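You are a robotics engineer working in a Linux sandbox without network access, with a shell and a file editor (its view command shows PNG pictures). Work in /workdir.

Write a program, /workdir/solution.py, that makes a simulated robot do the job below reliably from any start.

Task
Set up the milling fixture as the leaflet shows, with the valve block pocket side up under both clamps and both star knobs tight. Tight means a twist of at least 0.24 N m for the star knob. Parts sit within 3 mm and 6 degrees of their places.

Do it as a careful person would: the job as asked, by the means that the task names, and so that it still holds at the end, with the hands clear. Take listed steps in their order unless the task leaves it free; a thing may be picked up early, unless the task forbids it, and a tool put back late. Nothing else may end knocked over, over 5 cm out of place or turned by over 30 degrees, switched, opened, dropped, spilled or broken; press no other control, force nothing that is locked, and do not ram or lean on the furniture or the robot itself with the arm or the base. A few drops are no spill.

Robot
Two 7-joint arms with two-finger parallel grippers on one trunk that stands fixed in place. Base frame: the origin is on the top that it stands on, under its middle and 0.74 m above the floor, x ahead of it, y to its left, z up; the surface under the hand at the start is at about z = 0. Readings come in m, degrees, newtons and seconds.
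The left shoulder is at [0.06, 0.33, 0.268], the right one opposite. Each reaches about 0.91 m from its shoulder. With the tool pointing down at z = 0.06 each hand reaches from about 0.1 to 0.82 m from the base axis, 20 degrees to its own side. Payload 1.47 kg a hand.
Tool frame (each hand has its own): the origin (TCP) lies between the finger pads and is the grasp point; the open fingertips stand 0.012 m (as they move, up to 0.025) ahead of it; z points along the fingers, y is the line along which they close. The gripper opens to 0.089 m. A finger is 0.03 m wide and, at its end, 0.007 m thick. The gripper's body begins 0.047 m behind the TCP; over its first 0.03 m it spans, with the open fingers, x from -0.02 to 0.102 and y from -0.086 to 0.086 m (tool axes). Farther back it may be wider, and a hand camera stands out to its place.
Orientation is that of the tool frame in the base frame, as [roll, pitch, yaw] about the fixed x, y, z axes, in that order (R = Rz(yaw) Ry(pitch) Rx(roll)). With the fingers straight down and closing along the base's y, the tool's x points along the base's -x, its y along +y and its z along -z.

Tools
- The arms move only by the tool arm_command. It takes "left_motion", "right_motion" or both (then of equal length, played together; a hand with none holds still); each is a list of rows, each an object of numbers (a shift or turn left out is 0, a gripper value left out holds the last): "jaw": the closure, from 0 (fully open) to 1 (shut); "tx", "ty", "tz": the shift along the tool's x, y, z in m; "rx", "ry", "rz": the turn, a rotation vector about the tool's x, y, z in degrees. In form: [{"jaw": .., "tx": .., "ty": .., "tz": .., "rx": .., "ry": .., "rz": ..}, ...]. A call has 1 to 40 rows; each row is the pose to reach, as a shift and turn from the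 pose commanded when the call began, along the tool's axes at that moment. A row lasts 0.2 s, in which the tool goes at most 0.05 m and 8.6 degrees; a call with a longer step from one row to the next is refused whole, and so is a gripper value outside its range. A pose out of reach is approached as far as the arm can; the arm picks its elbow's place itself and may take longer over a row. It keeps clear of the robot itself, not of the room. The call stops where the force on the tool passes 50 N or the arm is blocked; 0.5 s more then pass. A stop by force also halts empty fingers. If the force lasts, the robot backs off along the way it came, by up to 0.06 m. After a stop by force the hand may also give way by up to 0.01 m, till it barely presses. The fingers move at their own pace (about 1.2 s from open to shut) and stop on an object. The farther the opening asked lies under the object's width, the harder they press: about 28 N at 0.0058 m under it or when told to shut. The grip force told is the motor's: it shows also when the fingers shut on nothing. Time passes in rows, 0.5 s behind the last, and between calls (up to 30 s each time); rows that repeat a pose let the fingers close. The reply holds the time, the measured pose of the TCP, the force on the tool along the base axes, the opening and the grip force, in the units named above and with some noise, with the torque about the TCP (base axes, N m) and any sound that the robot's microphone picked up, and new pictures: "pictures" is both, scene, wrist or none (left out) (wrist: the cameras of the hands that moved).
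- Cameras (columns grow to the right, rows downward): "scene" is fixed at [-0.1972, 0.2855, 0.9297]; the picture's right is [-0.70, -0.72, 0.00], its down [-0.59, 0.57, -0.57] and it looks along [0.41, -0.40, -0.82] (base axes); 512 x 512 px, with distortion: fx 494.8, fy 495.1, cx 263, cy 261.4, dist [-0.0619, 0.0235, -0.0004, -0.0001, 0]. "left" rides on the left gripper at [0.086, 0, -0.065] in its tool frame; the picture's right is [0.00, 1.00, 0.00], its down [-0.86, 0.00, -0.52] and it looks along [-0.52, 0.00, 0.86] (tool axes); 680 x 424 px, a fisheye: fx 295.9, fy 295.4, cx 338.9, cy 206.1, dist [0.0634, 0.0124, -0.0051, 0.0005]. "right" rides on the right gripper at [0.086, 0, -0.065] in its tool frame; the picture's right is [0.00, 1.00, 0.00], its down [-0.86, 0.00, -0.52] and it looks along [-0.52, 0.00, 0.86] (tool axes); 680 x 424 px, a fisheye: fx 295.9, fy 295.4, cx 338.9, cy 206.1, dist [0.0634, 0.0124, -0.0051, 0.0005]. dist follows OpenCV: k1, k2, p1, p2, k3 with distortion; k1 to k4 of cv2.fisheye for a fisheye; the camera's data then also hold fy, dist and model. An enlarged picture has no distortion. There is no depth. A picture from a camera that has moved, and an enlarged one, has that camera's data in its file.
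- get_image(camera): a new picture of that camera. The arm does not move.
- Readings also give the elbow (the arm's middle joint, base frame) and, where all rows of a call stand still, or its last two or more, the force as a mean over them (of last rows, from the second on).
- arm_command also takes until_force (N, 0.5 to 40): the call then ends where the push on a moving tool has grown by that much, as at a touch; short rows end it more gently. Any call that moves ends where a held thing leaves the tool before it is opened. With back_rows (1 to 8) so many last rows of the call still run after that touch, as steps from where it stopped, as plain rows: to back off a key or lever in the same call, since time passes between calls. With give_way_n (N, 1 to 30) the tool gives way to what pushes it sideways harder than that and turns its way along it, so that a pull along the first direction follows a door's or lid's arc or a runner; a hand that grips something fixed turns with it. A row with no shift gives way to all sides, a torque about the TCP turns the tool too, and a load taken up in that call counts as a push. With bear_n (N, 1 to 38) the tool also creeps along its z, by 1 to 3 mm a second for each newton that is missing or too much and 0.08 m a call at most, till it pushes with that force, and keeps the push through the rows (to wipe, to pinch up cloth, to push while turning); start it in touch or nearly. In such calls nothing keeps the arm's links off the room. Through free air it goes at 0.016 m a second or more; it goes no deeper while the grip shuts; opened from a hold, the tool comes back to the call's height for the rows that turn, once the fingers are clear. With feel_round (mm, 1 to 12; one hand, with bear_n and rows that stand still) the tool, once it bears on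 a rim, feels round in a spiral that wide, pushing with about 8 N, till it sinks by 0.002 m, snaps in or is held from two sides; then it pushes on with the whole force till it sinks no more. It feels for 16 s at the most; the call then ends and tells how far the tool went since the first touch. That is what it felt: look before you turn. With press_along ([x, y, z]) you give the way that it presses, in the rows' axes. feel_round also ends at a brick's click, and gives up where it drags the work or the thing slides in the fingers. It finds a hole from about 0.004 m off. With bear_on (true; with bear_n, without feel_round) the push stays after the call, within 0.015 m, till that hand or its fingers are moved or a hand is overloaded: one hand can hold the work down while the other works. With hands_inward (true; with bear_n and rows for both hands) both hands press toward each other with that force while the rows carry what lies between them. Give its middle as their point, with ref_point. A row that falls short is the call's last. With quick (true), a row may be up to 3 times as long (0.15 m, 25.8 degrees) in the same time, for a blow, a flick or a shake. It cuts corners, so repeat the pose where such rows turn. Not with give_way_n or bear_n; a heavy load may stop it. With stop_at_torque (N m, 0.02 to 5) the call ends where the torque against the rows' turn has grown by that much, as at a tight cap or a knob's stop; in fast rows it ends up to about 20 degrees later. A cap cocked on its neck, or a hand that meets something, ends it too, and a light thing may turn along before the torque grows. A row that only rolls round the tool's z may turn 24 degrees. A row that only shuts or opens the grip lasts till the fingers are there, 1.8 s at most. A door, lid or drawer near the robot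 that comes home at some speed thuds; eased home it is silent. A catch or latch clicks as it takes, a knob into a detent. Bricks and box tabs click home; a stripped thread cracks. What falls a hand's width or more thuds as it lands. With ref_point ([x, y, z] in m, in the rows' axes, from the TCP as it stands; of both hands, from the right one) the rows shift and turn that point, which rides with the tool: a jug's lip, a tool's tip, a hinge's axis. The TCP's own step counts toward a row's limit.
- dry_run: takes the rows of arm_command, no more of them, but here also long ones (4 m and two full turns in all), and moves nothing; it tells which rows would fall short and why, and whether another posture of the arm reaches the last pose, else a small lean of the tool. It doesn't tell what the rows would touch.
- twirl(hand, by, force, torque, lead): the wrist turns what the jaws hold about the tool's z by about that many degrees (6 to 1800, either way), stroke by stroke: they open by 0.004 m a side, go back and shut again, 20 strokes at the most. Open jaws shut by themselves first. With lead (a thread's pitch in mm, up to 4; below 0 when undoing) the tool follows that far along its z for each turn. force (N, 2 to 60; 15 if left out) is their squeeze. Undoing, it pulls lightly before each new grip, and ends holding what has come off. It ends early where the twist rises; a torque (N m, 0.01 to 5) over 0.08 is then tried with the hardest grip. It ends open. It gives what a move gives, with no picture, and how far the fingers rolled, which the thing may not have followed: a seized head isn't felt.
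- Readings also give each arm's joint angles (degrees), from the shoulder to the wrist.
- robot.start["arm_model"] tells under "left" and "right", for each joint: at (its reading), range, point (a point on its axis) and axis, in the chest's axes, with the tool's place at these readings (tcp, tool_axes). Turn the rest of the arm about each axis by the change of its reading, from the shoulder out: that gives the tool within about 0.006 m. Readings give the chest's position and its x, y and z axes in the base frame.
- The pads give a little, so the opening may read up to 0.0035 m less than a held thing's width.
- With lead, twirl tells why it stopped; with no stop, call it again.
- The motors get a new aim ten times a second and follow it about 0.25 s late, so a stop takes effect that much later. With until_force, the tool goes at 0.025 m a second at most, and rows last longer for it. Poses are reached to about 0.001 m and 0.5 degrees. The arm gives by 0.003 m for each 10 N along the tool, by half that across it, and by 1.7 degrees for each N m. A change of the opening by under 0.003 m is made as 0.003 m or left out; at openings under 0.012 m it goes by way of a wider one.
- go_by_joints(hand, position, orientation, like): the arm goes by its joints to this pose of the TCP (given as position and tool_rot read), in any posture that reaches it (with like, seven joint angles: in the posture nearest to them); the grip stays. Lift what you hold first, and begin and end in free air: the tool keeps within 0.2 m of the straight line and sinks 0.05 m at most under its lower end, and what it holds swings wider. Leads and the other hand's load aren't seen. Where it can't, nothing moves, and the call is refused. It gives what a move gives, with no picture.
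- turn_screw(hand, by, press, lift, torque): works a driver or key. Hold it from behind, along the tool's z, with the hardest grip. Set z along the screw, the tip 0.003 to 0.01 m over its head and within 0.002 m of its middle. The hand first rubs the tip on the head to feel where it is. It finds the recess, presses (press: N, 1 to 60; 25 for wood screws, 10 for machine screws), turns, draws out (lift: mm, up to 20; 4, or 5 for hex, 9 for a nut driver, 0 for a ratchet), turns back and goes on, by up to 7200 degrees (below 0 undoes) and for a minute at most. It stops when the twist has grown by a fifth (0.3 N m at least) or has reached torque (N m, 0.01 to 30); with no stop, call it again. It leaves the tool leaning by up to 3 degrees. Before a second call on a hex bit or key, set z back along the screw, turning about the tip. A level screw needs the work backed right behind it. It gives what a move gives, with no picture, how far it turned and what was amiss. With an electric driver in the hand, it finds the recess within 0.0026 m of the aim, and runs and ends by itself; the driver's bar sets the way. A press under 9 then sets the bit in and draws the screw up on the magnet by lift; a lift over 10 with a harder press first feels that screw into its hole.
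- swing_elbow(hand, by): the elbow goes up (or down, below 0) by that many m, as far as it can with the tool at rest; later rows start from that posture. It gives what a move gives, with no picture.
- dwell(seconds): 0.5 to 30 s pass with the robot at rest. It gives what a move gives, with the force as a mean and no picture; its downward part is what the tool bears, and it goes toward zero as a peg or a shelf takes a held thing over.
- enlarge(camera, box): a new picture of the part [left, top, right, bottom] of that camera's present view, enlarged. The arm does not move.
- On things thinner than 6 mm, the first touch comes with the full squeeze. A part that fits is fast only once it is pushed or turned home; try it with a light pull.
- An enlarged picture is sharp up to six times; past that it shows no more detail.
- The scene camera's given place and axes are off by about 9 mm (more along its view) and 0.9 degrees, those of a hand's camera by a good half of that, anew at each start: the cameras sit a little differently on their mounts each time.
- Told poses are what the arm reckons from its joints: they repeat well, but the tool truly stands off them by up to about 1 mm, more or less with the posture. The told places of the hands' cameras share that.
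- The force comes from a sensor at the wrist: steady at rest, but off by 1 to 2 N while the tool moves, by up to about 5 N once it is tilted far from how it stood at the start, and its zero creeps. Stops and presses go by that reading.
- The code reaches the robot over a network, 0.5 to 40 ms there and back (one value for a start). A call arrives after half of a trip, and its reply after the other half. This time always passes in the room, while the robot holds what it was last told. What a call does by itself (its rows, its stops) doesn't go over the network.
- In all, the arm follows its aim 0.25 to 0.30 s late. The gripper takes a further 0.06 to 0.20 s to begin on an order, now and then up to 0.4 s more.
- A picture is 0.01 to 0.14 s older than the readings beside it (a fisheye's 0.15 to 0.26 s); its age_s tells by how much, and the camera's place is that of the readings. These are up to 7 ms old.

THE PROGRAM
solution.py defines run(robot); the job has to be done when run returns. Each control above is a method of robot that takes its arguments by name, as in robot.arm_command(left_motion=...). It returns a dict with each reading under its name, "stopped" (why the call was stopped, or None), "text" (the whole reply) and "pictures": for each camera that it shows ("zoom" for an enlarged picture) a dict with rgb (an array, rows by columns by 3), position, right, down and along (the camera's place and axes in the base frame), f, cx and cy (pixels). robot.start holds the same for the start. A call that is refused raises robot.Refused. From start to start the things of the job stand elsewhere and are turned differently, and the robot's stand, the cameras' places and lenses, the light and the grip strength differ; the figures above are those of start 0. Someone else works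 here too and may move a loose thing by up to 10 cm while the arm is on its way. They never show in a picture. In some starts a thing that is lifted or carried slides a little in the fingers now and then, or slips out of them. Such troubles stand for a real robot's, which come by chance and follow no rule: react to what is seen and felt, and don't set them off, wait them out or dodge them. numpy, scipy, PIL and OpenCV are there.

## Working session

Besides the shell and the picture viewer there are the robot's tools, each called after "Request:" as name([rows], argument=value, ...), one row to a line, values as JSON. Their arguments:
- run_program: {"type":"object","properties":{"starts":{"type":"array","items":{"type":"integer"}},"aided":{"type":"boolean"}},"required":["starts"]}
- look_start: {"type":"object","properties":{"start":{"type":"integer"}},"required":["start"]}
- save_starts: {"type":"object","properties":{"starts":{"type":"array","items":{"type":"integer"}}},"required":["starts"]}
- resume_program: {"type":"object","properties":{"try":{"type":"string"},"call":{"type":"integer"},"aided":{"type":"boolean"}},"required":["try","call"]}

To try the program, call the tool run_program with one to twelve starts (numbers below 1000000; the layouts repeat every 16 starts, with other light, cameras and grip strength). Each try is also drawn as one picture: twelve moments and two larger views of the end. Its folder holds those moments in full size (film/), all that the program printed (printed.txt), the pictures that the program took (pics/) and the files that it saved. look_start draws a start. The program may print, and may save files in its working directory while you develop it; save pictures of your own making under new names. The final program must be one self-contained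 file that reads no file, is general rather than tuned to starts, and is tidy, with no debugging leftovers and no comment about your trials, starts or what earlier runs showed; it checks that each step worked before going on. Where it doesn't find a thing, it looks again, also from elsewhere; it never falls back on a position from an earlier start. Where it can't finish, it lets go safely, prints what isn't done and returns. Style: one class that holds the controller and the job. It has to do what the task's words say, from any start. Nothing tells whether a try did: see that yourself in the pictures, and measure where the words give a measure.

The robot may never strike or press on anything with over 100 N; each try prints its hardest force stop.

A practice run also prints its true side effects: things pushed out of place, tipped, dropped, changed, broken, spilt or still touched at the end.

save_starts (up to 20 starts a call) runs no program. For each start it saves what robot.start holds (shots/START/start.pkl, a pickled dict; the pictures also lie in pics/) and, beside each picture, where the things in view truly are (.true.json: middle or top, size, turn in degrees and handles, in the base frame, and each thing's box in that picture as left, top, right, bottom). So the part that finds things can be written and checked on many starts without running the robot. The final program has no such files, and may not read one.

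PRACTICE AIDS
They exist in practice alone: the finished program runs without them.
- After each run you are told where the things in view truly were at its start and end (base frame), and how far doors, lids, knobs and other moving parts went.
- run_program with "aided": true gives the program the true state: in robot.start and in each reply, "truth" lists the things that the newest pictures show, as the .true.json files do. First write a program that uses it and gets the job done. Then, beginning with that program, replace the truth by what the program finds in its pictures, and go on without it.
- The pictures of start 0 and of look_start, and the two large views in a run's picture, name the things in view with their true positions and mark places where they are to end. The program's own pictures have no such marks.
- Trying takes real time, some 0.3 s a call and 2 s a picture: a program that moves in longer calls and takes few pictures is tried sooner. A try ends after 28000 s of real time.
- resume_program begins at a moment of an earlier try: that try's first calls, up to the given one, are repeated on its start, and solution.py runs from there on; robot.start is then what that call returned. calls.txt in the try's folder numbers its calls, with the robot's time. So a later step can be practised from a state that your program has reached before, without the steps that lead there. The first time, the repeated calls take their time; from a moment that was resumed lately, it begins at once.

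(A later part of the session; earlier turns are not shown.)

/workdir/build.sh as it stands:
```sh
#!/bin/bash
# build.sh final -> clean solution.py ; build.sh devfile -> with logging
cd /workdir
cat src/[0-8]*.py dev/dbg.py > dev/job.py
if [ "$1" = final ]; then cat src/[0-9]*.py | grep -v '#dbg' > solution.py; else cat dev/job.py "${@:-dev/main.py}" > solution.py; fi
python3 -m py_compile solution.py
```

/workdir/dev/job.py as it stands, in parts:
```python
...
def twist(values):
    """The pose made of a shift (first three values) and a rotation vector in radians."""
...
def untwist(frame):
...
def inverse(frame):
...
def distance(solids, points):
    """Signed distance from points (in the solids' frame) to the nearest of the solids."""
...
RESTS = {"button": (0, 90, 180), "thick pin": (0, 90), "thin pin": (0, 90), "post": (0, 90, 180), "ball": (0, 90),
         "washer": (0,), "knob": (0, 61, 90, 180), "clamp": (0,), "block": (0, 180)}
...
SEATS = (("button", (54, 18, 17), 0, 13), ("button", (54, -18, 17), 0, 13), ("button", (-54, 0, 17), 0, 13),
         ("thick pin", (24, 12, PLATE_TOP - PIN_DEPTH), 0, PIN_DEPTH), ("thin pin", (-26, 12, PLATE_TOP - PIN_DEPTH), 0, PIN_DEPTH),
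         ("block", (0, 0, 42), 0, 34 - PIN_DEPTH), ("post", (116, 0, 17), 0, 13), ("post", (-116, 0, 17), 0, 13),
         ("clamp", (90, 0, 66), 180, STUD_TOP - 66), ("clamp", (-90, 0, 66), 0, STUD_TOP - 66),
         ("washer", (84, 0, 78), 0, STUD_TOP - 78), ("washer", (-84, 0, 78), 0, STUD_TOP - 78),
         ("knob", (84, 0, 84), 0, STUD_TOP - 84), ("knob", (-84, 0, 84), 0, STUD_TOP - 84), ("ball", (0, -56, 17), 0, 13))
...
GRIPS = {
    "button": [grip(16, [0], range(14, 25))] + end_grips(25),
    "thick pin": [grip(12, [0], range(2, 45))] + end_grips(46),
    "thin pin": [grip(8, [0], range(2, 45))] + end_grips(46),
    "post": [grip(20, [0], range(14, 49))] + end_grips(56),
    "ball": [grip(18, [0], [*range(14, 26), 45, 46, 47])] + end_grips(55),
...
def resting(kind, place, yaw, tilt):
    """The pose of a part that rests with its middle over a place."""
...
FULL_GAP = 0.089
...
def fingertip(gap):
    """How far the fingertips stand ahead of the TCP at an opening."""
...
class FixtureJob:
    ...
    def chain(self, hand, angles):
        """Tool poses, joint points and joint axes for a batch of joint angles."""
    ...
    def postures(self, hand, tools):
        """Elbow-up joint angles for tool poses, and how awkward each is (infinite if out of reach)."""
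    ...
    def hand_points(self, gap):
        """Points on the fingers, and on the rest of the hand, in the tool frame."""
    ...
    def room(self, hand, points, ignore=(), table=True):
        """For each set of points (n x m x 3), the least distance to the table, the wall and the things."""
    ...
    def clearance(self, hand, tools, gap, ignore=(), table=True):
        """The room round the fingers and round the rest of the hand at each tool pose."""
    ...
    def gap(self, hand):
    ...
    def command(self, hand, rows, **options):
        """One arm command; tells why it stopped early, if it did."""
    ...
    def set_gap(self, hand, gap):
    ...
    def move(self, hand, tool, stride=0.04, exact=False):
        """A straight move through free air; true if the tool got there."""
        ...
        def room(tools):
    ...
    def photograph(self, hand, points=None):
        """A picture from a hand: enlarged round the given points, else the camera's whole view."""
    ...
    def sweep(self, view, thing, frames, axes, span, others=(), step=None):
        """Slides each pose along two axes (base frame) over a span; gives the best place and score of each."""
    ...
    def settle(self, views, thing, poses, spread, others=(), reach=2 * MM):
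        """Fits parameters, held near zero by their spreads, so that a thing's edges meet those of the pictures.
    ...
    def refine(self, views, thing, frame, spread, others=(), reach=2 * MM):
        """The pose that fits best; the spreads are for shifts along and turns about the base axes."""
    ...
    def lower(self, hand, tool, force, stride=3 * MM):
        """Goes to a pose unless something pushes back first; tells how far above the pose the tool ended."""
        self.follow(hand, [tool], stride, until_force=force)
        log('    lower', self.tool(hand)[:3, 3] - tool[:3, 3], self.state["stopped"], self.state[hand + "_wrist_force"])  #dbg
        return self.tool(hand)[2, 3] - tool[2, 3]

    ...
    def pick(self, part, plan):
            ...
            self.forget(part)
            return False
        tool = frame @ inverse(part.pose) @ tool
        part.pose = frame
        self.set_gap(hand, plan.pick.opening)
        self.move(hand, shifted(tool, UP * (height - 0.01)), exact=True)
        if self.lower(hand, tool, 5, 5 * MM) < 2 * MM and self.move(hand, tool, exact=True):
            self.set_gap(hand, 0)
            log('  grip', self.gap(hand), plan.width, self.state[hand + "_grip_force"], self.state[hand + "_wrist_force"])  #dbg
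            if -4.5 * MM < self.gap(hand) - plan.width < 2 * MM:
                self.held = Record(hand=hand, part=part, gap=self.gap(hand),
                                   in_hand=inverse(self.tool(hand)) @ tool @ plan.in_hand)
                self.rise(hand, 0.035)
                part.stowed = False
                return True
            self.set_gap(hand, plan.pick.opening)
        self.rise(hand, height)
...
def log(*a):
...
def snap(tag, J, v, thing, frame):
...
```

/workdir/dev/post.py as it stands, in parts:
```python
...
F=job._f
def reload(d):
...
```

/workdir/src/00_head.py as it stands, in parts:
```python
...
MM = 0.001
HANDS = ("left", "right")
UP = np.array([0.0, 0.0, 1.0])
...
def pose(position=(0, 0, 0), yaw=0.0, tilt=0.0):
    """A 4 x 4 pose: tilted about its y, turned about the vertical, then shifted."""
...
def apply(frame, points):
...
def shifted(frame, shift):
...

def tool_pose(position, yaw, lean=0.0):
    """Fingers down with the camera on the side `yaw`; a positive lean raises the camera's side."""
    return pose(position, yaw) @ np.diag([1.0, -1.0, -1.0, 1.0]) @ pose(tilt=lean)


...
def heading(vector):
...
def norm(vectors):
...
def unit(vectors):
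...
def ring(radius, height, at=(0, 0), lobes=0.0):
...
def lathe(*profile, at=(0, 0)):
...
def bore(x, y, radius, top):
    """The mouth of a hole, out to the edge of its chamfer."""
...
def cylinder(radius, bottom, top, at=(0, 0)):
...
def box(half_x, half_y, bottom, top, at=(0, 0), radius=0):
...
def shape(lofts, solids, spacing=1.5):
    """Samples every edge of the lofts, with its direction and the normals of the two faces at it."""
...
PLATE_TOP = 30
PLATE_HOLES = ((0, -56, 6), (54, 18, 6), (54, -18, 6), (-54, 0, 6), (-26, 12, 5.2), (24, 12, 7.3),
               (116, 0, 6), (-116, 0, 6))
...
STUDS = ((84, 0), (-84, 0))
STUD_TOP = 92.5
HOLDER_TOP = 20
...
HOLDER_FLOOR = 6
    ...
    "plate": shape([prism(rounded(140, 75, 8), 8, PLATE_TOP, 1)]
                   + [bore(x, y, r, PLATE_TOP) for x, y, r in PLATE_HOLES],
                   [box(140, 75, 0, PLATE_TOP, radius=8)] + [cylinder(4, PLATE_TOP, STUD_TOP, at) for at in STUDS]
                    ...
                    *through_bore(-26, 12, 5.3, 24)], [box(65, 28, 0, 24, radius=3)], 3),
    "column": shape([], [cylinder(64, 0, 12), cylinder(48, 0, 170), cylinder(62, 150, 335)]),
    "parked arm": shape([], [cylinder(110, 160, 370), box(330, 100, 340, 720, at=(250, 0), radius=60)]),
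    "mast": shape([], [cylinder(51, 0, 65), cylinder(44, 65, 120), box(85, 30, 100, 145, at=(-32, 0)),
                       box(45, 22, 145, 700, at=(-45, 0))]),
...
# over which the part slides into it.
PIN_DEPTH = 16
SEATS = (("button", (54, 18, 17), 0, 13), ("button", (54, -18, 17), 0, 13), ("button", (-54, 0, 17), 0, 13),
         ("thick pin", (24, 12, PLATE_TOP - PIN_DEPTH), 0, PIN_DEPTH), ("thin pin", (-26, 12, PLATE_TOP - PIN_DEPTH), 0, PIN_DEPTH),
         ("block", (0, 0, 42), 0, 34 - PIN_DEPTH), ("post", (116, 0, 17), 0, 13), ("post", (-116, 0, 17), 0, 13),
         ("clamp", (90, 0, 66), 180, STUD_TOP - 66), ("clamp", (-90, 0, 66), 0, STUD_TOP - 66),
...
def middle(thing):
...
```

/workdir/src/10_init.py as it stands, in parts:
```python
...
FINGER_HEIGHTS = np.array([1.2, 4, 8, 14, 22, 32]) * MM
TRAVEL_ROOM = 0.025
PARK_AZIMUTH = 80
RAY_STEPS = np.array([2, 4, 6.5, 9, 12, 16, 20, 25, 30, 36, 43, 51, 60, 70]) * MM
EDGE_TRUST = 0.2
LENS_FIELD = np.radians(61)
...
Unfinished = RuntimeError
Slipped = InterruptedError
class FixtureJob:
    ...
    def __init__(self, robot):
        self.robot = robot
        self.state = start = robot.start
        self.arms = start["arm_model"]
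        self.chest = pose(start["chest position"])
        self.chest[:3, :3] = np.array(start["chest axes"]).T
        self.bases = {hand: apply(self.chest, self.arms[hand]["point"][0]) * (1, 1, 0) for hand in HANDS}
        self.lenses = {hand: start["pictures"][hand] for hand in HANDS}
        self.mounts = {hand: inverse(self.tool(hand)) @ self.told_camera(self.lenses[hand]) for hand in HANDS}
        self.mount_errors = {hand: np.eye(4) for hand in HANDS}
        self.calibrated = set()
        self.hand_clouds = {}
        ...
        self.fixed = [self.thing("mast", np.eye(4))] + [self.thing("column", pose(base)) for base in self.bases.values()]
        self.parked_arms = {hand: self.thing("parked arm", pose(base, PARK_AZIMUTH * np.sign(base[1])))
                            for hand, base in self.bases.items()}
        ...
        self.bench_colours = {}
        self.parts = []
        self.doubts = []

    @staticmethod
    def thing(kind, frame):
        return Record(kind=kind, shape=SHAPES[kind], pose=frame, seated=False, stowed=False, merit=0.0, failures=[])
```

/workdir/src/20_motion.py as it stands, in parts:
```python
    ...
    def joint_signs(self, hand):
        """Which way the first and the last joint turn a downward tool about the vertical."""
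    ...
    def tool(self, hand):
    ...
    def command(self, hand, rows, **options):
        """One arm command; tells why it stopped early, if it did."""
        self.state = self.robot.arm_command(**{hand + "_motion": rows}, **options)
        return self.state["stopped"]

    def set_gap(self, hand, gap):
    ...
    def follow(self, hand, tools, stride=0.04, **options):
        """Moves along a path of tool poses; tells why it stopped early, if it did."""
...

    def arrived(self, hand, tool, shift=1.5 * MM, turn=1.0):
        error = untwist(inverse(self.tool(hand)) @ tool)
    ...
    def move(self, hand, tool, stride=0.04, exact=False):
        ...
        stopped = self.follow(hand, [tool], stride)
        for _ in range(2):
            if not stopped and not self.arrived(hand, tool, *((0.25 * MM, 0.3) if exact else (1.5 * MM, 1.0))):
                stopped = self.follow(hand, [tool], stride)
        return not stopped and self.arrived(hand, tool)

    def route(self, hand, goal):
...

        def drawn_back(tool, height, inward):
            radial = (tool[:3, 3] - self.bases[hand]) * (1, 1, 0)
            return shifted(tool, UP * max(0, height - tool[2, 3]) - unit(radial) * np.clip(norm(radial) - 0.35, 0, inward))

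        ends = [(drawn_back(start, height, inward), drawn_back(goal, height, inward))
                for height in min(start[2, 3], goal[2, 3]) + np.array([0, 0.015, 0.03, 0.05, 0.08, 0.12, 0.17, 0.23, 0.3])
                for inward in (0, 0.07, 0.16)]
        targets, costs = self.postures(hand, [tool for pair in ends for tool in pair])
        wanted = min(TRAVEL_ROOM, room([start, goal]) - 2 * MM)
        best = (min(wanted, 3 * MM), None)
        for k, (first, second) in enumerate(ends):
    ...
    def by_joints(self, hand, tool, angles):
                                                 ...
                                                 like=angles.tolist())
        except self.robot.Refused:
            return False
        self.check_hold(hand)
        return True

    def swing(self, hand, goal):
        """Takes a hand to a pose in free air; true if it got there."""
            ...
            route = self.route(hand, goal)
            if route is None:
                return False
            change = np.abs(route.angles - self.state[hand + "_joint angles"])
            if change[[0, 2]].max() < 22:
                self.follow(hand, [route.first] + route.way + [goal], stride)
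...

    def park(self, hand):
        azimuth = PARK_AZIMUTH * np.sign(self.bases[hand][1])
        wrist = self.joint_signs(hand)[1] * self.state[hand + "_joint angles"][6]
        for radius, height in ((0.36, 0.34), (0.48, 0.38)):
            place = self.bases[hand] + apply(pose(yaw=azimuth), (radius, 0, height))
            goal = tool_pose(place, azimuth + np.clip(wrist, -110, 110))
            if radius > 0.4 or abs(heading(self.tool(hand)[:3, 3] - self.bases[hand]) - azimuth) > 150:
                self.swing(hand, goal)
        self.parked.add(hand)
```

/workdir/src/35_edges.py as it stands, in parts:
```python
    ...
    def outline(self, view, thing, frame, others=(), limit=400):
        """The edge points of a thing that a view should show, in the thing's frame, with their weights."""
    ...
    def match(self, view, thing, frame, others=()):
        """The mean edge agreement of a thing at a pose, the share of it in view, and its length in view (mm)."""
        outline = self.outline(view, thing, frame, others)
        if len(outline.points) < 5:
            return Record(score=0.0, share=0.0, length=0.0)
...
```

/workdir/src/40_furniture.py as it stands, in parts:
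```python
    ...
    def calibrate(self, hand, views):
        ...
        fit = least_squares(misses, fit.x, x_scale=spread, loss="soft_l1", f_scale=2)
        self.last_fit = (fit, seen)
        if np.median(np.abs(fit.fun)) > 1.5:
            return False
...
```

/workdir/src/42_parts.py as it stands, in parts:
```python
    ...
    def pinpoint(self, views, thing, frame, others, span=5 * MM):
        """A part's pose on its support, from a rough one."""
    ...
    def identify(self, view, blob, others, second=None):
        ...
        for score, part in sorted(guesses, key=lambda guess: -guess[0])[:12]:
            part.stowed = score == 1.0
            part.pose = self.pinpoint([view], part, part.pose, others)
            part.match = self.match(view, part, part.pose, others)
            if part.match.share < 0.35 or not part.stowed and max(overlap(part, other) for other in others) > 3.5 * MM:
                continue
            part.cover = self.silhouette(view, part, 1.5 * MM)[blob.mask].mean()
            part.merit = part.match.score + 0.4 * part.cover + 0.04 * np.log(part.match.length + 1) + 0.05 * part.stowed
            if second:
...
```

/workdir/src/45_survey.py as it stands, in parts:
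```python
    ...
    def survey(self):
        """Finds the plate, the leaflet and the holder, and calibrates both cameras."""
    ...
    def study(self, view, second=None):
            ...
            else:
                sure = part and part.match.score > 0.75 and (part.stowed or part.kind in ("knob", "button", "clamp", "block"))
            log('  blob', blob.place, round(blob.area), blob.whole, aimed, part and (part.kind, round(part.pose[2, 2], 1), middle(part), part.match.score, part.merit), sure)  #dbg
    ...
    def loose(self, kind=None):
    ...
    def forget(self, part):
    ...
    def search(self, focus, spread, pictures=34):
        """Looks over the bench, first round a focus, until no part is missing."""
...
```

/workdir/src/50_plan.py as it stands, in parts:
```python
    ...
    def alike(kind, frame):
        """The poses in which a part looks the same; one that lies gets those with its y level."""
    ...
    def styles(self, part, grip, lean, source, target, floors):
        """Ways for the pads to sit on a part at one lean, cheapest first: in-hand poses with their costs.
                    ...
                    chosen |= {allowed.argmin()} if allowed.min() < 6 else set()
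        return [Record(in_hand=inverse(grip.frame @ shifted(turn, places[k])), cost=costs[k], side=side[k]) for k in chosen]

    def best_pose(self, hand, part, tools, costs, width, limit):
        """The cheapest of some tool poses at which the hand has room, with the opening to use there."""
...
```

View /workdir/runs/015_start0/film.png

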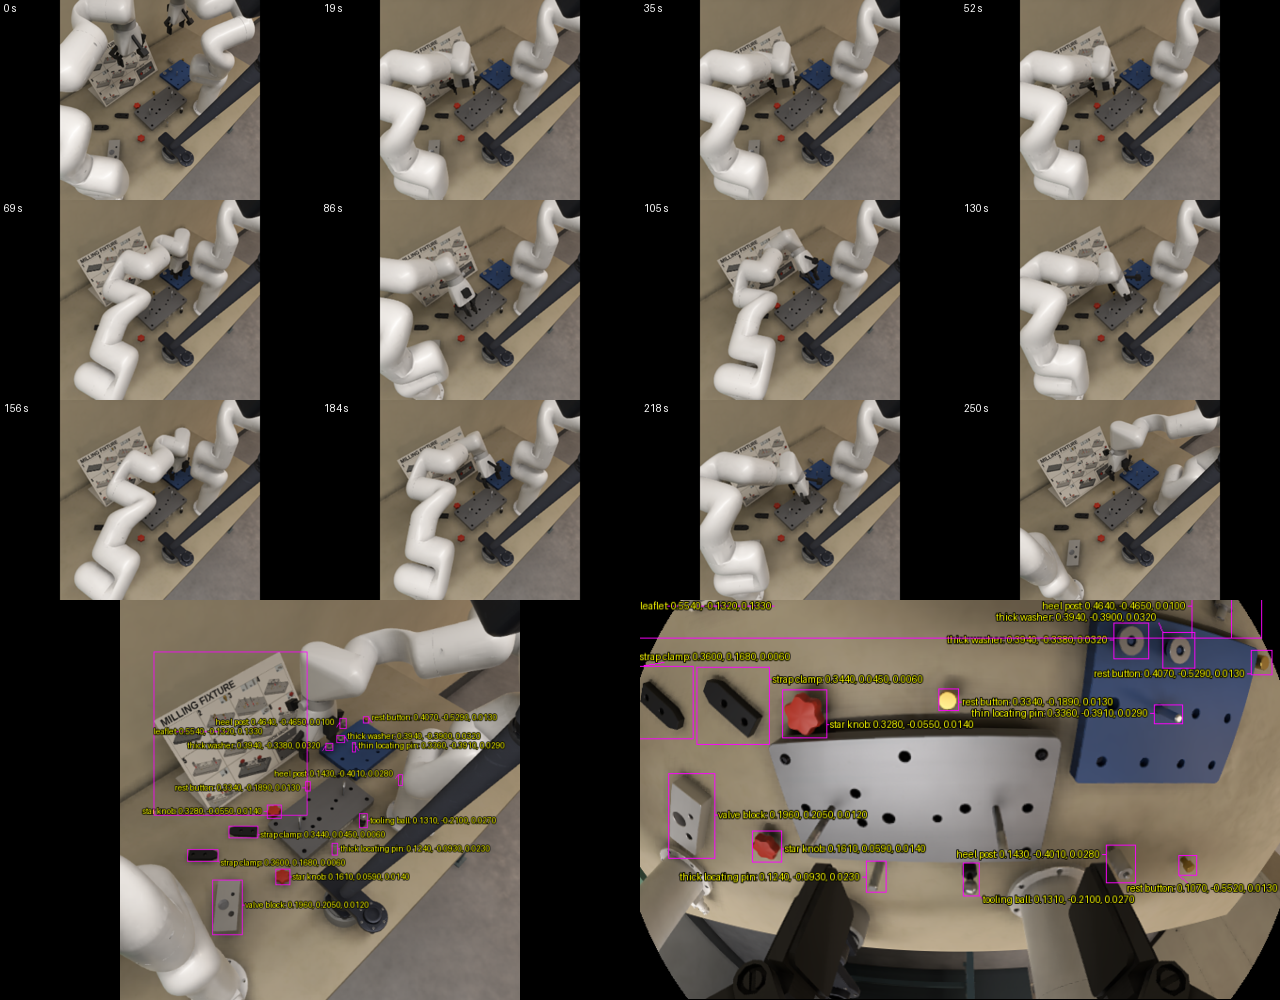

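```bash
cd /workdir && python3 - <<'EOF'
import re
def sub(path, a, b, n=1):
    s=open(path).read(); assert s.count(a)>=1,(path,a); open(path,'w').write(s.replace(a,b) if n==0 else s.replace(a,b,n))
H='src/00_head.py'
sub(H,'PIN_DEPTH = 16\n','')
sub(H,'''         ("thick pin", (24, 12, PLATE_TOP - PIN_DEPTH), 0, PIN_DEPTH), ("thin pin", (-26, 12, PLATE_TOP - PIN_DEPTH), 0, PIN_DEPTH),
         ("block", (0, 0, 42), 0, 34 - PIN_DEPTH), ("post", (116, 0, 17), 0, 13), ("post", (-116, 0, 17), 0, 13),''',
'''         ("thick pin", (24, 12, 16), 0, 14), ("thin pin", (-26, 12, 16), 0, 14), ("block", (0, 0, 42), 0, 20),
         ("post", (116, 0, 17), 0, 13), ("post", (-116, 0, 17), 0, 13),''')
sub(H,'''                   + [bore(x, y, r, PLATE_TOP) for x, y, r in PLATE_HOLES],''',
'''                   + [np.r_[bore(x, y, r, PLATE_TOP), [ring(r - 1, PLATE_TOP - 2, (x, y))]] for x, y, r in PLATE_HOLES]
                   + [lathe((4, PLATE_TOP), (4, STUD_TOP - 1), (3, STUD_TOP), (0.1, STUD_TOP), at=at) for at in STUDS],''')
sub(H,'''    "column": shape([], [cylinder(64, 0, 12), cylinder(48, 0, 170), cylinder(62, 150, 335)]),
    "parked arm": shape([], [cylinder(110, 160, 370), box(330, 100, 340, 720, at=(250, 0), radius=60)]),
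''','''    "column": shape([], [cylinder(64, 0, 12), cylinder(56, 0, 215), cylinder(66, 205, 335)]),
    **{f"parked {hand}": shape([], [box(66, 95, 205, 500, at=(0, 38 * side), radius=40),
                                    box(330, 100, 400, 720, at=(250, 0), radius=60)])
       for hand, side in zip(HANDS, (-1, 1))},
''')
sub(H,'''def tool_pose(''','''def backed(tool, way):
    """A tool pose drawn back along its fingers."""
    return shifted(tool, -way * tool[:3, 2])


def tool_pose(''')
I='src/10_init.py'
sub(I,'PARK_AZIMUTH = 80','PARK_AZIMUTH = 120')
sub(I,'self.thing("parked arm", ','self.thing(f"parked {hand}", ')
sub(I,'''        self.doubts = []
''','''        self.doubts = []
        self.failures = []
        self.phantoms = []
''')
sub(I,'seated=False, stowed=False, merit=0.0, failures=[])','seated=False, sunk=0.0, merit=0.0)')
M='src/20_motion.py'
sub(M,'''        self.state = self.robot.arm_command(**{hand + "_motion": rows}, **options)
''','''        self.state = self.robot.arm_command(**{hand + "_motion": rows}, **options)
        if self.state["stopped"] and "as much as was asked" not in self.state["stopped"]: log('    STOP', self.state["clock"], self.state["stopped"], self.tool(hand))  #dbg
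''')
sub(M,'''        for _ in range(2):
            if not stopped and not self.arrived(hand, tool, *((0.25 * MM, 0.3) if exact else (1.5 * MM, 1.0))):
                stopped = self.follow(hand, [tool], stride)
        return not stopped and self.arrived(hand, tool)''','''        if not stopped and not self.arrived(hand, tool, 0.4 * MM if exact else 2 * MM):
            stopped = self.follow(hand, [tool], stride)
        return not stopped and self.arrived(hand, tool)''')
sub(M,'shift=1.5 * MM, turn=1.0','shift=2 * MM, turn=1.0')
sub(M,'''        def drawn_back(tool, height, inward):
            radial = (tool[:3, 3] - self.bases[hand]) * (1, 1, 0)
            return shifted(tool, UP * max(0, height - tool[2, 3]) - unit(radial) * np.clip(norm(radial) - 0.35, 0, inward))

        ends = [(drawn_back(start, height, inward), drawn_back(goal, height, inward))
                for height in min(start[2, 3], goal[2, 3]) + np.array([0, 0.015, 0.03, 0.05, 0.08, 0.12, 0.17, 0.23, 0.3])
                for inward in (0, 0.07, 0.16)]''','''        def drawn_back(tool, height, inward):
            rise = max(0, height - tool[2, 3])
            if inward is None:
                return backed(tool, rise / max(-tool[2, 2], 0.6))
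            radial = (tool[:3, 3] - self.bases[hand]) * (1, 1, 0)
            return shifted(tool, UP * rise - unit(radial) * np.clip(norm(radial) - 0.35, 0, inward))

        ends = [(drawn_back(start, height, first), drawn_back(goal, height, second))
                for height in min(start[2, 3], goal[2, 3]) + np.array([0, 0.015, 0.03, 0.05, 0.08, 0.12, 0.17, 0.23, 0.3])
                for first, second in ((0, 0), (None, 0), (0, None), (0.07, 0.07), (0.16, 0.16))]''')
sub(M,'''        except self.robot.Refused:
            return False
''','''        except self.robot.Refused as e:  #dbg
            log('    REFUSED', e)  #dbg
            return False  #dbg
        except self.robot.Refused:
            return False
        if self.state["stopped"]: log('    STOP J', self.state["clock"], self.state["stopped"], self.tool(hand))  #dbg
''')
sub(M,'''            if route is None:
                return False
''','''            if route is None:
                log('    NO ROUTE', hand, self.tool(hand), goal)  #dbg
                return False
''')
sub(M,'''                break
        return False

    def travel''','''                break
        log('    NOT THERE', hand, self.tool(hand), goal, self.state[hand + "_joint angles"], self.state["text"].split("chest axes")[-1][60:300])  #dbg
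        return False

    def travel''')
s=open(M).read(); i=s.index('    def park(self')
open(M,'w').write(s[:i]+'''    def park(self, hand):
        """Swings an arm out to its own side, in steps that its joints can take in one go."""
        side = np.sign(self.bases[hand][1])
        wrist = np.clip(self.joint_signs(hand)[1] * self.state[hand + "_joint angles"][6], -110, 110)
        for azimuth in (-30, 45, PARK_AZIMUTH):
            if azimuth == PARK_AZIMUTH or side * heading(self.tool(hand)[:3, 3] - self.bases[hand]) < azimuth - 45:
                place = self.bases[hand] + apply(pose(yaw=side * azimuth), (0.38, 0, 0.34))
                self.swing(hand, tool_pose(place, side * azimuth + wrist))
        self.parked.add(hand)
''')
sub('src/35_edges.py','outline = self.outline(view, thing, frame, others)\n        if len(outline.points) == 0:','outline = self.outline(view, thing, frame, others, 1500 if thing.kind == "plate" else 400)\n        if len(outline.points) == 0:')
P='src/42_parts.py'
sub(P,'part.stowed = score == 1.0','part.sunk = (HOLDER_TOP - HOLDER_FLOOR) * MM * (score == 1.0)')
sub(P,'not part.stowed and max','not part.sunk and max')
sub(P,'0.05 * part.stowed','0.05 * (part.sunk > 0)')
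sub(P,'''        parts = []
        for score, part in sorted''','''        guesses = [guess for guess in guesses if not any(kind == guess[1].kind and norm(place - middle(guess[1])) < 0.008
                                                         for kind, place in self.phantoms)]
        parts = []
        for score, part in sorted''')
sub('src/45_survey.py','(part.stowed or part.kind','(part.sunk or part.kind')
sub('src/40_furniture.py','        self.last_fit = (fit, seen)\n','')
EOF
cat src/50_plan.py | head -0; grep -n "stowed\|failures" src/*.py
```

```text
src/10_init.py:46:        self.failures = []
src/50_plan.py:83:        ground = HOLDER_TOP * MM if part.stowed and part.kind != "washer" else apply(source, part.shape.hull)[:, 2].min()
src/50_plan.py:130:        """What it costs an arm to take tool poses: its posture, room for its wrist, and failures near them."""
src/50_plan.py:136:        for side, tool in part.failures:
src/60_handle.py:38:            part.failures.append((hand, tool))
src/60_handle.py:61:                part.stowed = False
src/60_handle.py:65:        part.failures.append((hand, tool))
```

```bash
cd /workdir && python3 - <<'EOF'
def sub(path, a, b, n=1):
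    s=open(path).read(); assert s.count(a)>=1,(path,a); open(path,'w').write(s.replace(a,b,n))
P='src/42_parts.py'
sub(P,'part.sunk = (HOLDER_TOP - HOLDER_FLOOR) * MM * (score == 1.0)','part.stowed = score == 1.0')
sub(P,'not part.sunk and max','not part.stowed and max')
sub(P,'0.05 * (part.sunk > 0)','0.05 * part.stowed')
sub('src/45_survey.py','(part.sunk or part.kind','(part.stowed or part.kind')
sub('src/10_init.py','sunk=0.0','stowed=False')
L='src/50_plan.py'
s=open(L).read()
i=s.index('    def best_pose(')
s=s[:i].replace('cost=costs[k], side=side[k]) for k in chosen]','cost=costs[k], side=side[k],\n                       contact=np.array([mean_u[k], 0, tip - mean_w[k]])) for k in chosen]')+'''    def floor(self, part, frame):
        """The height that fingers have to stay above to reach a part at a pose."""
        place = apply(frame, part.shape.middle) * (1, 1, 0) + UP * 0.01
        tops = [top * MM for thing, top in ((self.plate, PLATE_TOP), (self.holder, HOLDER_TOP))
                if distance(thing.shape.solids[:1], apply(inverse(thing.pose), place)) < 0]
        return max([apply(frame, part.shape.hull)[:, 2].min()] + tops)

    def awkwardness(self, hand, tools):
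        """What it costs an arm to take tool poses: its posture, room for its wrist, and failures near them."""
        angles, costs = self.postures(hand, np.r_[tools, [shifted(backed(tool, 0.03), UP * 0.02) for tool in tools]])
        costs = costs.reshape(2, -1).max(0)
        joints = self.chain(hand, angles[:len(tools)])[1]
        links = np.concatenate([np.linspace(joints[:, a], joints[:, b], 5, axis=1) for a, b in ((3, 4), (4, 6))], 1)
        costs[self.room(hand, links, [self.fixed[1 + HANDS.index(hand)]]) < 0.055] = np.inf
        for side, tool in self.failures:
            if side == hand:
                turned = np.degrees(np.arccos(((np.einsum("nij,ij->n", tools[:, :3, :3], tool[:3, :3]) - 1) / 2).clip(-1, 1)))
                costs += 3 * np.exp(-(turned / 35) ** 2) * (norm(tools[:, :3, 3] - tool[:3, 3]) < 0.03)
        return costs

    def best_pose(self, hand, part, tools, costs, width, lift, limit):
        """The cheapest of some tool poses at which the hand has room, also lifted and drawn back; or None."""
        order = [k for k in np.argsort(costs) if costs[k] < limit]
        width += 6 * MM + 5 * MM * (part.kind == "knob")
        best = None
        for batch in (order[:5], order[5:]):
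            if not batch or (best and best.cost < costs[batch[0]] + 0.1):
                continue
            near = tools[batch]
            fingers, body = (cloud @ near[:, :3, :3].transpose(0, 2, 1) + near[:, None, :3, 3] for cloud in self.hand_points(width))
            fine = self.room(hand, fingers + UP * 0.5 * MM, [part]) > 0
            if not fine.any():
                continue
            batch, near, fingers, body = np.array(batch)[fine], near[fine], fingers[fine], body[fine]
            back = -near[:, None, :3, 2]
            beside = self.room(hand, np.concatenate([fingers + UP * 4 * MM, fingers + UP * lift, fingers + 0.04 * back], 1), [part], table=False)
            around = self.room(hand, np.concatenate([body, body + UP * lift, body + 0.06 * back], 1), [part])
            totals = costs[batch] + 1.2 * np.exp(-beside / (2 * MM)) + 1.5 * np.exp(-around / (10 * MM))
            totals[(beside < 0) | (around < 4 * MM)] = np.inf
            k = totals.argmin()
            if totals[k] < limit and (best is None or totals[k] < best.cost):
                best = Record(tool=near[k], cost=totals[k], index=batch[k],
                              opening=min(FULL_GAP, width + np.clip(2 * beside[k] - 3 * MM, 0, 6 * MM)))
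        return best

    def plan(self, part, goal, limit):
        """The best way to take a part from where it rests to a goal, or None."""
        sources = np.array(self.alike(part.kind, part.pose))
        floors = self.floor(part, part.pose), self.floor(part, goal.frames[0])
        lift = PULL_OUT if part.stowed else 0.012
        options = []
        for grip in GRIPS[part.kind]:
            for lean in (0,) if goal.upright else range(-180, 180, 5):
                ends = []
                for frames, extra, way in ((sources, np.zeros(len(sources)), lift), (goal.frames, goal.costs, goal.lift)):
                    tools = frames @ grip.frame @ tool_pose(grip.touch.mean(0), 0, lean)
                    leans = np.degrees(np.arctan2(tools[:, 2, 0], -tools[:, 2, 2]))
                    kept = (np.abs(tools[:, 2, 1]) < 0.25) & (leans > -41) & (leans < 71)
                    ends.append(Record(frames=frames[kept], tools=tools[kept], leans=leans[kept], extra=extra[kept], lift=way, costs={}))
                if not all(len(end.frames) for end in ends):
                    continue
                least = [np.abs(end.leans).argmin() for end in ends]
                slant = [end.leans[k] for end, k in zip(ends, least)]
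                if abs(slant[0] - slant[1]) < 20 and lean % 10:
                    continue
                base = sum(0.45 * (value / 35) ** 2 + 0.005 * abs(value) for value in slant)
                for style in self.styles(part, grip, lean, *(end.frames[k] for end, k in zip(ends, least)), floors):
                    if not (goal.upright and style.side):
                        options.append((base + style.cost, grip, style, ends))
        best = None
        for cost, grip, style, ends in sorted(options, key=lambda option: option[0]):
            if cost > limit:
                break
            if distance(part.shape.solids, apply(inverse(style.in_hand), self.hand_points(grip.width)[1])).min() < 2 * MM:
                continue
            for hand in HANDS:
                total, found = cost + 0.25 * (hand in self.parked), []
                for end in ends:
                    if hand not in end.costs:
                        end.costs[hand] = self.awkwardness(hand, end.tools) + end.extra
                if total + sum(end.costs[hand].min() for end in ends) > limit:
                    continue
                for end in ends:
                    choice = self.best_pose(hand, part, end.frames @ inverse(style.in_hand), end.costs[hand], grip.width,
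                                            end.lift, limit - total)
                    if choice is None:
                        break
                    found.append(choice)
                    total += choice.cost
                else:
                    limit = total - 0.05
                    best = Record(hand=hand, cost=total, in_hand=style.in_hand, contact=style.contact, width=grip.width,
                                  tool=found[0].tool, opening=found[0].opening, lift=lift, goal=goal)
                    best.place = found[1]  #dbg
        return best

    def plan_place(self, goal):
        """The best tool pose for setting the held part on one of a goal's poses, with that pose; or None."""
        held = self.held
        tools = goal.frames @ inverse(held.in_hand)
        kept = np.flatnonzero(tools[:, 2, 2] < -0.15)
        if len(kept) == 0:
            return None
        costs = self.awkwardness(held.hand, tools[kept]) + goal.costs[kept] + 1.5 * (1 + tools[kept, 2, 2])
        choice = self.best_pose(held.hand, held.part, tools[kept], costs, held.gap, goal.lift, 12.0)
        if choice:
            choice.target = goal.frames[kept[choice.index]]
        return choice

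    def seat_goal(self, seat):
        """The poses in which a part fills a seat."""
        frame, knob = self.plate.pose @ seat.pose, seat.kind == "knob"
        frames = [frame @ pose(yaw=yaw) for yaw in range(0, 360, 10)] if knob else self.alike(seat.kind, frame)
        return Record(frames=np.array(frames), costs=np.zeros(len(frames)), lift=seat.depth + HOVER, upright=knob, seat=seat)

    def bench_goal(self, part, seat, tilt):
        """Poses at a tilt on free spots of the bench, from which a seat is easy to reach."""
        spots = np.array([(x, y, 0.0) for x in np.arange(0.2, 0.53, 0.02) for y in np.arange(-0.66, 0.67, 0.02)])
        free = self.room("left", spots[:, None] + UP * 0.012, [part], table=False) - part.shape.reach
        place = (self.plate.pose @ seat.pose)[:3, 3]
        costs = 2 * np.exp(-free / 0.015) + 1.5 * norm(spots - middle(part)) + 0.7 * norm(spots - place) + 9 * (free < 0.012)
        reach = []
        for hand in HANDS:
            tools = [tool_pose(spot + UP * 0.03, heading(spot - self.bases[hand]), -10) for spot in [place, *spots]]
            ease = self.postures(hand, tools)[1].clip(0, 5)
            reach.append(ease[0] + ease[1:] + 6 * np.abs(norm(spots - self.bases[hand]) - 0.43).clip(0.08))
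        costs += np.min(reach, 0)
        chosen = []
        for k in np.argsort(costs):
            if len(chosen) < 8 and all(norm(spots[k] - spots[other]) > 0.09 for other in chosen):
                chosen.append(k)
        targets = [(frame, 0.6 * (costs[k] - costs[chosen[0]])) for k in chosen for yaw in range(0, 360, 20)
                   for frame in self.alike(part.kind, resting(part.kind, spots[k], yaw, tilt))[:2 if tilt == 90 else 1]]
        frames, costs = map(np.array, zip(*targets))
        return Record(frames=frames, costs=costs, lift=0.025, upright=False, seat=None)

    def plan_next(self, part, seat):
        """The next move of a part: into its seat if a good grasp allows, else to the bench, nearer to upright."""
        direct = self.plan(part, self.seat_goal(seat), 12.0)
        if direct and direct.cost < 7.5:
            return direct
        tilt = np.degrees(np.arccos(part.pose[2, 2].clip(-1, 1)))
        if "pin" in part.kind or part.kind == "washer":
            tilt = min(tilt, 180 - tilt)
        for rest in (90, 180) if tilt > 135 else (0, 90) if tilt > 30 else (0,):
            relay = self.plan(part, self.bench_goal(part, seat, rest), direct.cost - 2 if direct else 14.0)
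            if relay:
                return relay
        return direct
'''
open(L,'w').write(s)
sub('src/10_init.py','TRAVEL_ROOM = 0.025\n','TRAVEL_ROOM = 0.025\nHOVER = 0.018\nPULL_OUT = 0.028\n')
EOF
cat > src/60_handle.py <<'EOF'

    # ------------------------------------------------------------------------------------- handling

    def check_hold(self, hand):
        """Raises Slipped, with the place, if the fingers have lost the part that they held."""
        held = self.held
        if held and held.hand == hand:
            if self.state["stopped"]:
                self.state = self.robot.dwell(seconds=0.5)
            if self.gap(hand) < held.gap - 4 * MM:
                self.held = None
                self.forget(held.part)
                raise Slipped(apply(self.tool(hand) @ held.in_hand, held.part.shape.middle))

    def feel_to(self, hand, tool, force, stride):
        """Goes to a pose unless something pushes back first; tells how far from the pose the tool ended."""
        stopped = self.follow(hand, [tool], stride, until_force=force)  #dbg
        log('    feel_to', (self.tool(hand)[:3, 3] - tool[:3, 3]) * 1000, stopped and stopped[:60], self.state[hand + "_wrist_force"])  #dbg
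        return norm(self.tool(hand)[:3, 3] - tool[:3, 3])  #dbg
        self.follow(hand, [tool], stride, until_force=force)
        return norm(self.tool(hand)[:3, 3] - tool[:3, 3])

    def rise(self, hand, height):
        return self.move(hand, shifted(self.tool(hand), UP * height), 0.008)

    def stand_off(self, hand, tool, part, opening):
        """The pose, back along the fingers from a grasp, at which they are clear of the part and its neighbours."""
        tools = [backed(tool, way) for way in np.arange(0.025, 0.09, 0.005)]
        ahead = apply(inverse(tool) @ part.pose, part.shape.hull)[:, 2].min()
        clear = (self.clearance(hand, tools, opening)[0] > 0.012) & (np.arange(0.025, 0.09, 0.005) + ahead > fingertip(opening) + 0.012)
        return tools[clear.argmax() if clear.any() else 6]

    def close_up(self, hand, part, frame, margin, more=()):
        """An enlarged picture of a part at a pose, with a margin round it."""
        points = apply(frame, part.shape.hull)[:, None] + margin * np.r_[np.eye(3), -np.eye(3)]
        return self.photograph(hand, np.concatenate([points.reshape(-1, 3), *more]))

    def pick(self, part, plan):
        """Takes a part as planned, after a last look from just before it; true if it is held."""
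        hand = plan.hand
        self.set_gap(hand, plan.opening)
        above = self.stand_off(hand, plan.tool, part, plan.opening)
        if not self.travel(hand, above):
            self.failures.append((hand, plan.tool))
            return False
        view = self.close_up(hand, part, part.pose, 0.01)
        others = [self.plate, self.holder] + self.parts
        frame = self.pinpoint([view], part, part.pose, others, 7 * MM)
        match = self.match(view, part, frame, others)
        log('  hover', frame, (apply(frame, part.shape.middle) - middle(part)) * 1000, match)  #dbg
        snap('hover', self, view, part, frame)  #dbg
        if match.score < 0.4:
            self.failures.append((hand, plan.tool))
            self.forget(part)
            return False
        tool, above = (frame @ inverse(part.pose) @ one for one in (plan.tool, above))
        part.pose = frame
        self.move(hand, backed(above, -6 * MM), exact=True)
        if self.feel_to(hand, tool, 5, 5 * MM) < 2.5 * MM:
            self.move(hand, tool, exact=True)
            self.set_gap(hand, 0)
            log('  grip', self.gap(hand), plan.width, self.state[hand + "_grip_force"], self.state[hand + "_wrist_force"])  #dbg
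            if abs(self.gap(hand) - plan.width) < 2.5 * MM:
                miss = (inverse(self.tool(hand)) @ tool)[:3, 3] * (1, 0, 1)
                self.held = Record(hand=hand, part=part, gap=self.gap(hand), in_hand=shifted(plan.in_hand, miss), contact=plan.contact)
                part.stowed = False
                self.rise(hand, plan.lift)
                return True
            self.set_gap(hand, plan.opening)
            self.forget(part)
        self.move(hand, above, 0.01)
        self.failures.append((hand, plan.tool))
        return False

    def measure_hold(self, view):
        """Finds how the held part truly sits between the pads; false if the picture doesn't tell."""
        held = self.held
        pivot = view.tool @ pose(held.contact)

        def moved(frame, values):
            return pivot @ twist(values) @ inverse(pivot) @ frame

        def fitted(frame, shift, turn):
            spread = np.r_[np.array([shift, 0.6, shift]) * MM, np.radians([0.4, turn, 0.4])]
            frame = moved(frame, self.settle([view], held.part, lambda values: [moved(frame, values)], spread))
            return self.match(view, held.part, frame).score, frame

        start = view.tool @ held.in_hand
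        score, frame = fitted(start, 0.9, 1.5)
        log('  in hand', untwist(inverse(pivot) @ frame @ inverse(start) @ pivot) * np.r_[[1000] * 3, [57.3] * 3], score)  #dbg
        if score < 0.65:
            turned = [moved(start, (0, 0, 0, 0, turn, 0)) for turn in np.radians(np.arange(-60, 61, 4))]
            found = self.sweep(view, held.part, turned, (UP, 0.15 * view.tool[:3, 1]), 0.012, step=0.7 * MM)
            other = max((fitted(rough, 1.5, 3) for _, rough in found[:4]), key=lambda entry: entry[0], default=(0, None))
            if other[0] > score + 0.08:
                score, frame = other
            log('  in hand again', untwist(inverse(pivot) @ frame @ inverse(start) @ pivot) * np.r_[[1000] * 3, [57.3] * 3], score)  #dbg
        snap('hold', self, view, held.part, frame)  #dbg
        if score > 0.35:
            held.in_hand = inverse(view.tool) @ frame
        return score > 0.35

    def present(self, goal):
        """Brings the held part over the best pose of a goal and measures it there; gives the choice, or None."""
        held = self.held
        for _ in range(5):
            choice = self.plan_place(goal)
            log('  place', choice)  #dbg
            if choice is None:
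                break
            if not self.travel(held.hand, shifted(choice.tool, UP * goal.lift)):
                self.failures.append((held.hand, choice.tool))
                continue
            mouth = choice.target @ pose(held.part.shape.middle)
            mouth = np.r_[mouth[:2, 3], apply(choice.target, held.part.shape.hull)[:, 2].min() + goal.lift - HOVER]
            choice.view = self.close_up(held.hand, held.part, self.tool(held.hand) @ held.in_hand, 0.008, [mouth + ring(0.014, 0)])
            before = held.in_hand
            self.measure_hold(choice.view)
            change = untwist(held.in_hand @ inverse(before))
            if norm(change[:3]) < 4 * MM and norm(change[3:]) < np.radians(5):
                return choice
        return None

    def release(self, opening, frame):
        """Lets go of the held part, which then rests at the given pose, and draws the hand clear of it."""
        held, self.held = self.held, None
        held.part.pose = frame
        self.set_gap(held.hand, opening)
        self.move(held.hand, self.stand_off(held.hand, self.tool(held.hand), held.part, opening), 0.008)

    def put_down(self, goal):
        """Sets the held part on the bench; false if no pose of the goal can be reached."""
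        choice = self.present(goal)
        if choice:
            hand, tool = self.held.hand, choice.target @ inverse(self.held.in_hand)
            self.move(hand, shifted(tool, UP * 8 * MM), 0.008, exact=True)
            self.feel_to(hand, shifted(tool, -UP * 4 * MM), 2.5, 1 * MM)
            self.release(choice.opening, choice.target)
        return choice is not None

    def seating(self, hand, part, target, depth):
        """How far a part stands above its seat, as a new picture shows; None if it isn't in line with the seat."""
        view = self.close_up(hand, part, target, 0.008, [apply(target, part.shape.hull) + UP * depth])
        others = [self.plate] + self.parts
        best = max((shifted(target, UP * rise) for rise in np.arange(-1 * MM, depth + 3 * MM, 0.7 * MM)),
                   key=lambda frame: self.match(view, part, frame, others).score)
        frame = self.refine([view], part, best, (0.4, 0.4, 1.5, 0.5, 0.5, 1), others)
        match = self.match(view, part, frame, others)
        log('  seating', (apply(frame, part.shape.middle) - apply(target, part.shape.middle)) * 1000, match)  #dbg
        snap('seat', self, view, part, frame)  #dbg
        return frame[2, 3] - target[2, 3] if match.score > 0.4 else None

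    def screw_down(self, hand):
        for _ in range(3):
            self.state = self.robot.twirl(hand=hand, by=1800, force=20, torque=0.4, lead=1.25)
            log('    twirl', self.tool(hand), self.state["stopped"], {k: v for k, v in self.state.items() if k not in ("text", "pictures") and not k.startswith(HANDS[hand == "left"])}, self.state["text"].split("chest axes")[-1][50:], self.state["text"].split("clock")[0])  #dbg
            if self.state["stopped"]:
                break

    def insert(self, goal):
        """Lowers the held part into its seat and lets go; true if it is then seen to sit there."""
        hand, part, seat = self.held.hand, self.held.part, goal.seat
        for attempt in range(3):
            choice = self.present(goal)
            if choice is None:
                break
            plate = self.refine([choice.view], self.plate, self.plates[hand], (1.2, 1.2, 0, 0, 0, 0), self.parts)
            log('  plate', (plate[:3, 3] - self.plates[hand][:3, 3]) * 1000, self.match(choice.view, self.plate, plate, self.parts))  #dbg
            target = plate @ inverse(self.plate.pose) @ choice.target
            tool = target @ inverse(self.held.in_hand)
            self.move(hand, shifted(tool, UP * (seat.depth + 4 * MM)), 0.01, exact=True)
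            self.feel_to(hand, shifted(tool, -UP * 5 * MM), 10, 1.5 * MM)
            if self.tool(hand)[2, 3] - tool[2, 3] > 1.5 * MM:
                self.command(hand, [{}] * 3, bear_n=12, feel_round=4, press_along=(-self.tool(hand)[2, :3]).tolist())
                log('    feel', (self.tool(hand)[:3, 3] - tool[:3, 3]) * 1000, self.state["stopped"], self.state["text"].split("chest axes")[-1][50:])  #dbg
                self.check_hold(hand)
            if part.kind == "knob":
                self.screw_down(hand)
                target = self.tool(hand) @ self.held.in_hand
                rise = 0.0
            else:
                rise = self.seating(hand, part, target, seat.depth)
            if rise is not None and rise < 1.5 * MM:
                self.release(choice.opening, choice.target)
                rise = self.seating(hand, part, target, seat.depth)
                part.seated = rise is not None and rise < 1.5 * MM or part.kind == "knob"
                if not part.seated:
                    self.forget(part)
                return part.seated
            self.rise(hand, tool[2, 3] + goal.lift - self.tool(hand)[2, 3])
            self.failures.append((hand, tool))
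        return False
EOF
cat > src/70_job.py <<'EOF'

    # -------------------------------------------------------------------------------------- the job

    def fill(self, seat):
        """Brings a part of the right kind into a seat."""
        focus = self.plate.pose[:3, 3]
        for _ in range(10):
            if not self.loose(seat.kind):
                self.search(focus, np.array([0.12, 0.12]))
            if not self.loose(seat.kind):
                raise Unfinished(f"no {seat.kind} was found")
            part = min(self.loose(seat.kind), key=lambda part: norm(middle(part) - (self.plate.pose @ seat.pose)[:3, 3]))
            focus = middle(part)
            plan = self.plan_next(part, seat)
            log(self.state["clock"], seat.kind, part.pose, plan and (plan.hand, 'direct' if plan.goal.seat else 'RELAY', plan.cost, plan.tool, plan.opening, plan.in_hand))  #dbg
            if plan is None:
                raise Unfinished(f"the {seat.kind} cannot be grasped where it lies")
            try:
                if self.pick(part, plan):
                    if plan.goal.seat and self.insert(plan.goal):
                        return
                    goals = [plan.goal] * (not plan.goal.seat) + [self.bench_goal(part, seat, tilt) for tilt in RESTS[part.kind]]
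                    if self.held and not any(self.put_down(goal) for goal in goals):
                        raise Unfinished(f"the {seat.kind} could not be put down")
            except Slipped as slip:
                focus = slip.args[0]
                log('  SLIPPED', focus)  #dbg
        raise Unfinished(f"the {seat.kind} would not go into its seat")

    def run(self):
        seats = [Record(kind=kind, pose=pose(np.array(place) * MM, yaw), depth=depth * MM) for kind, place, yaw, depth in SEATS]
        try:
            self.survey()
            self.search(self.plate.pose[:3, 3], np.array([0.2, 0.3]))
            for part in self.parts: log('found', part.kind, part.pose, part.merit)  #dbg
            for seat in seats:
                self.fill(seat)
        except Unfinished as reason:
            print("Not done:", reason)
EOF
./build.sh; cat > dev/t11.py <<'EOF'
from post import *
J,V=reload('013_start1'); J.failures=[]; J.phantoms=[]
J.parked_arms={hand: J.thing(f"parked {hand}", pose(base, PARK_AZIMUTH * np.sign(base[1]))) for hand, base in J.bases.items()}
for seat in seats()[1:]:
    part=J.loose(seat.kind)[0]
    for k in range(3):
        t=time.time(); pl=J.plan_next(part,seat)
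        print(seat.kind,f'{time.time()-t:.1f}s',pl and (pl.hand,bool(pl.goal.seat),round(pl.cost,1),F(pl.tool),F(pl.place.tool)))
        if not pl or pl.goal.seat: break
        part.pose=pl.place.tool@pl.in_hand; part.stowed=False
    part.pose=J.plate.pose@seat.pose; part.seated=True
EOF
cd dev; python3 t11.py
```

```text
Traceback (most recent call last):
  File "/workdir/dev/t11.py", line 2, in <module>
    J,V=reload('013_start1'); J.failures=[]; J.phantoms=[]
        ~~~~~~^^^^^^^^^^^^^^
  File "/workdir/dev/post.py", line 8, in reload
    if t is not None: t.shape=SHAPES[t.kind]
                              ~~~~~~^^^^^^^^
KeyError: 'parked arm'
```

```bash
cd /workdir/dev && sed -i 's/t.shape=SHAPES\[t.kind\]$/t.shape=SHAPES.get(t.kind)/' post.py && python3 t11.py
```

```text
button 1.0s ('left', True, np.float64(5.5), '<[ 157.4 -337.3   43.2] yaw 60.0 lean -40.0>', '<[302.    0.   60.2] yaw -40.1 lean -40.0>')
button 0.6s ('right', True, np.float64(3.1), '<[ 419.1 -378.4   41.9] yaw 10.0 lean -10.0>', '<[ 280.2 -107.    58.9] yaw 89.9 lean -10.0>')
thick pin 1.2s ('left', True, np.float64(1.3), '<[ 213.9 -221.7   40.9] yaw -70.0 lean 0.0>', '<[268.4 -26.9  57. ] yaw -80.1 lean -0.0>')
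thin pin 0.9s ('left', True, np.float64(1.1), '<[ 275.1 -332.9   49.6] yaw -78.1 lean 0.0>', '<[268.3 -76.9  59.6] yaw -70.1 lean -0.0>')
block 1.0s ('left', True, np.float64(1.4), '<[423.  368.3  25.7] yaw 87.6 lean -10.0>', '<[280.3 -53.4  67.7] yaw -90.1 lean -10.0>')
post 1.0s ('right', True, np.float64(1.5), '<[ 399.  -446.4   41.9] yaw -20.0 lean -10.0>', '<[280.6  67.   58.9] yaw 89.9 lean -10.0>')
post 1.7s ('right', True, np.float64(2.8), '<[ 195.3 -484.6   46.6] yaw -60.0 lean -30.0>', '<[ 285.9 -173.9   63.5] yaw -50.1 lean -30.0>')
clamp 1.1s ('right', True, np.float64(2.7), '<[164.4  98.4  28.6] yaw 65.5 lean -10.0>', '<[280.5  35.9  94.7] yaw -90.1 lean -10.0>')
clamp 1.1s ('right', True, np.float64(2.3), '<[401.7  49.6  29. ] yaw -54.7 lean -10.0>', '<[ 280.1 -143.9   95. ] yaw 89.9 lean -10.0>')
washer 0.4s ('left', True, np.float64(4.2), '<[ 331.6 -279.    55.5] yaw -68.1 lean 0.0>', '<[280.5  33.  104.6] yaw -50.1 lean -0.0>')
washer 0.4s ('left', True, np.float64(5.1), '<[ 333.3 -331.    55.5] yaw -68.1 lean 0.0>', '<[ 280.2 -135.   104.5] yaw -60.1 lean -0.0>')
knob 0.1s ('right', True, np.float64(1.2), '<[438.2 222.5  36.9] yaw 111.9 lean -0.0>', '<[280.5  33.  121. ] yaw 59.9 lean 0.0>')
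knob 0.1s ('right', True, np.float64(1.6), '<[196.5 231.2  36.9] yaw 20.4 lean -0.0>', '<[ 280.2 -135.   120.9] yaw 39.9 lean 0.0>')
ball 1.3s ('left', True, np.float64(1.7), '<[ 417.4 -212.7   40. ] yaw -140.0 lean 0.0>', '<[342.3 -51.1  57. ] yaw -0.1 lean 0.0>')
```

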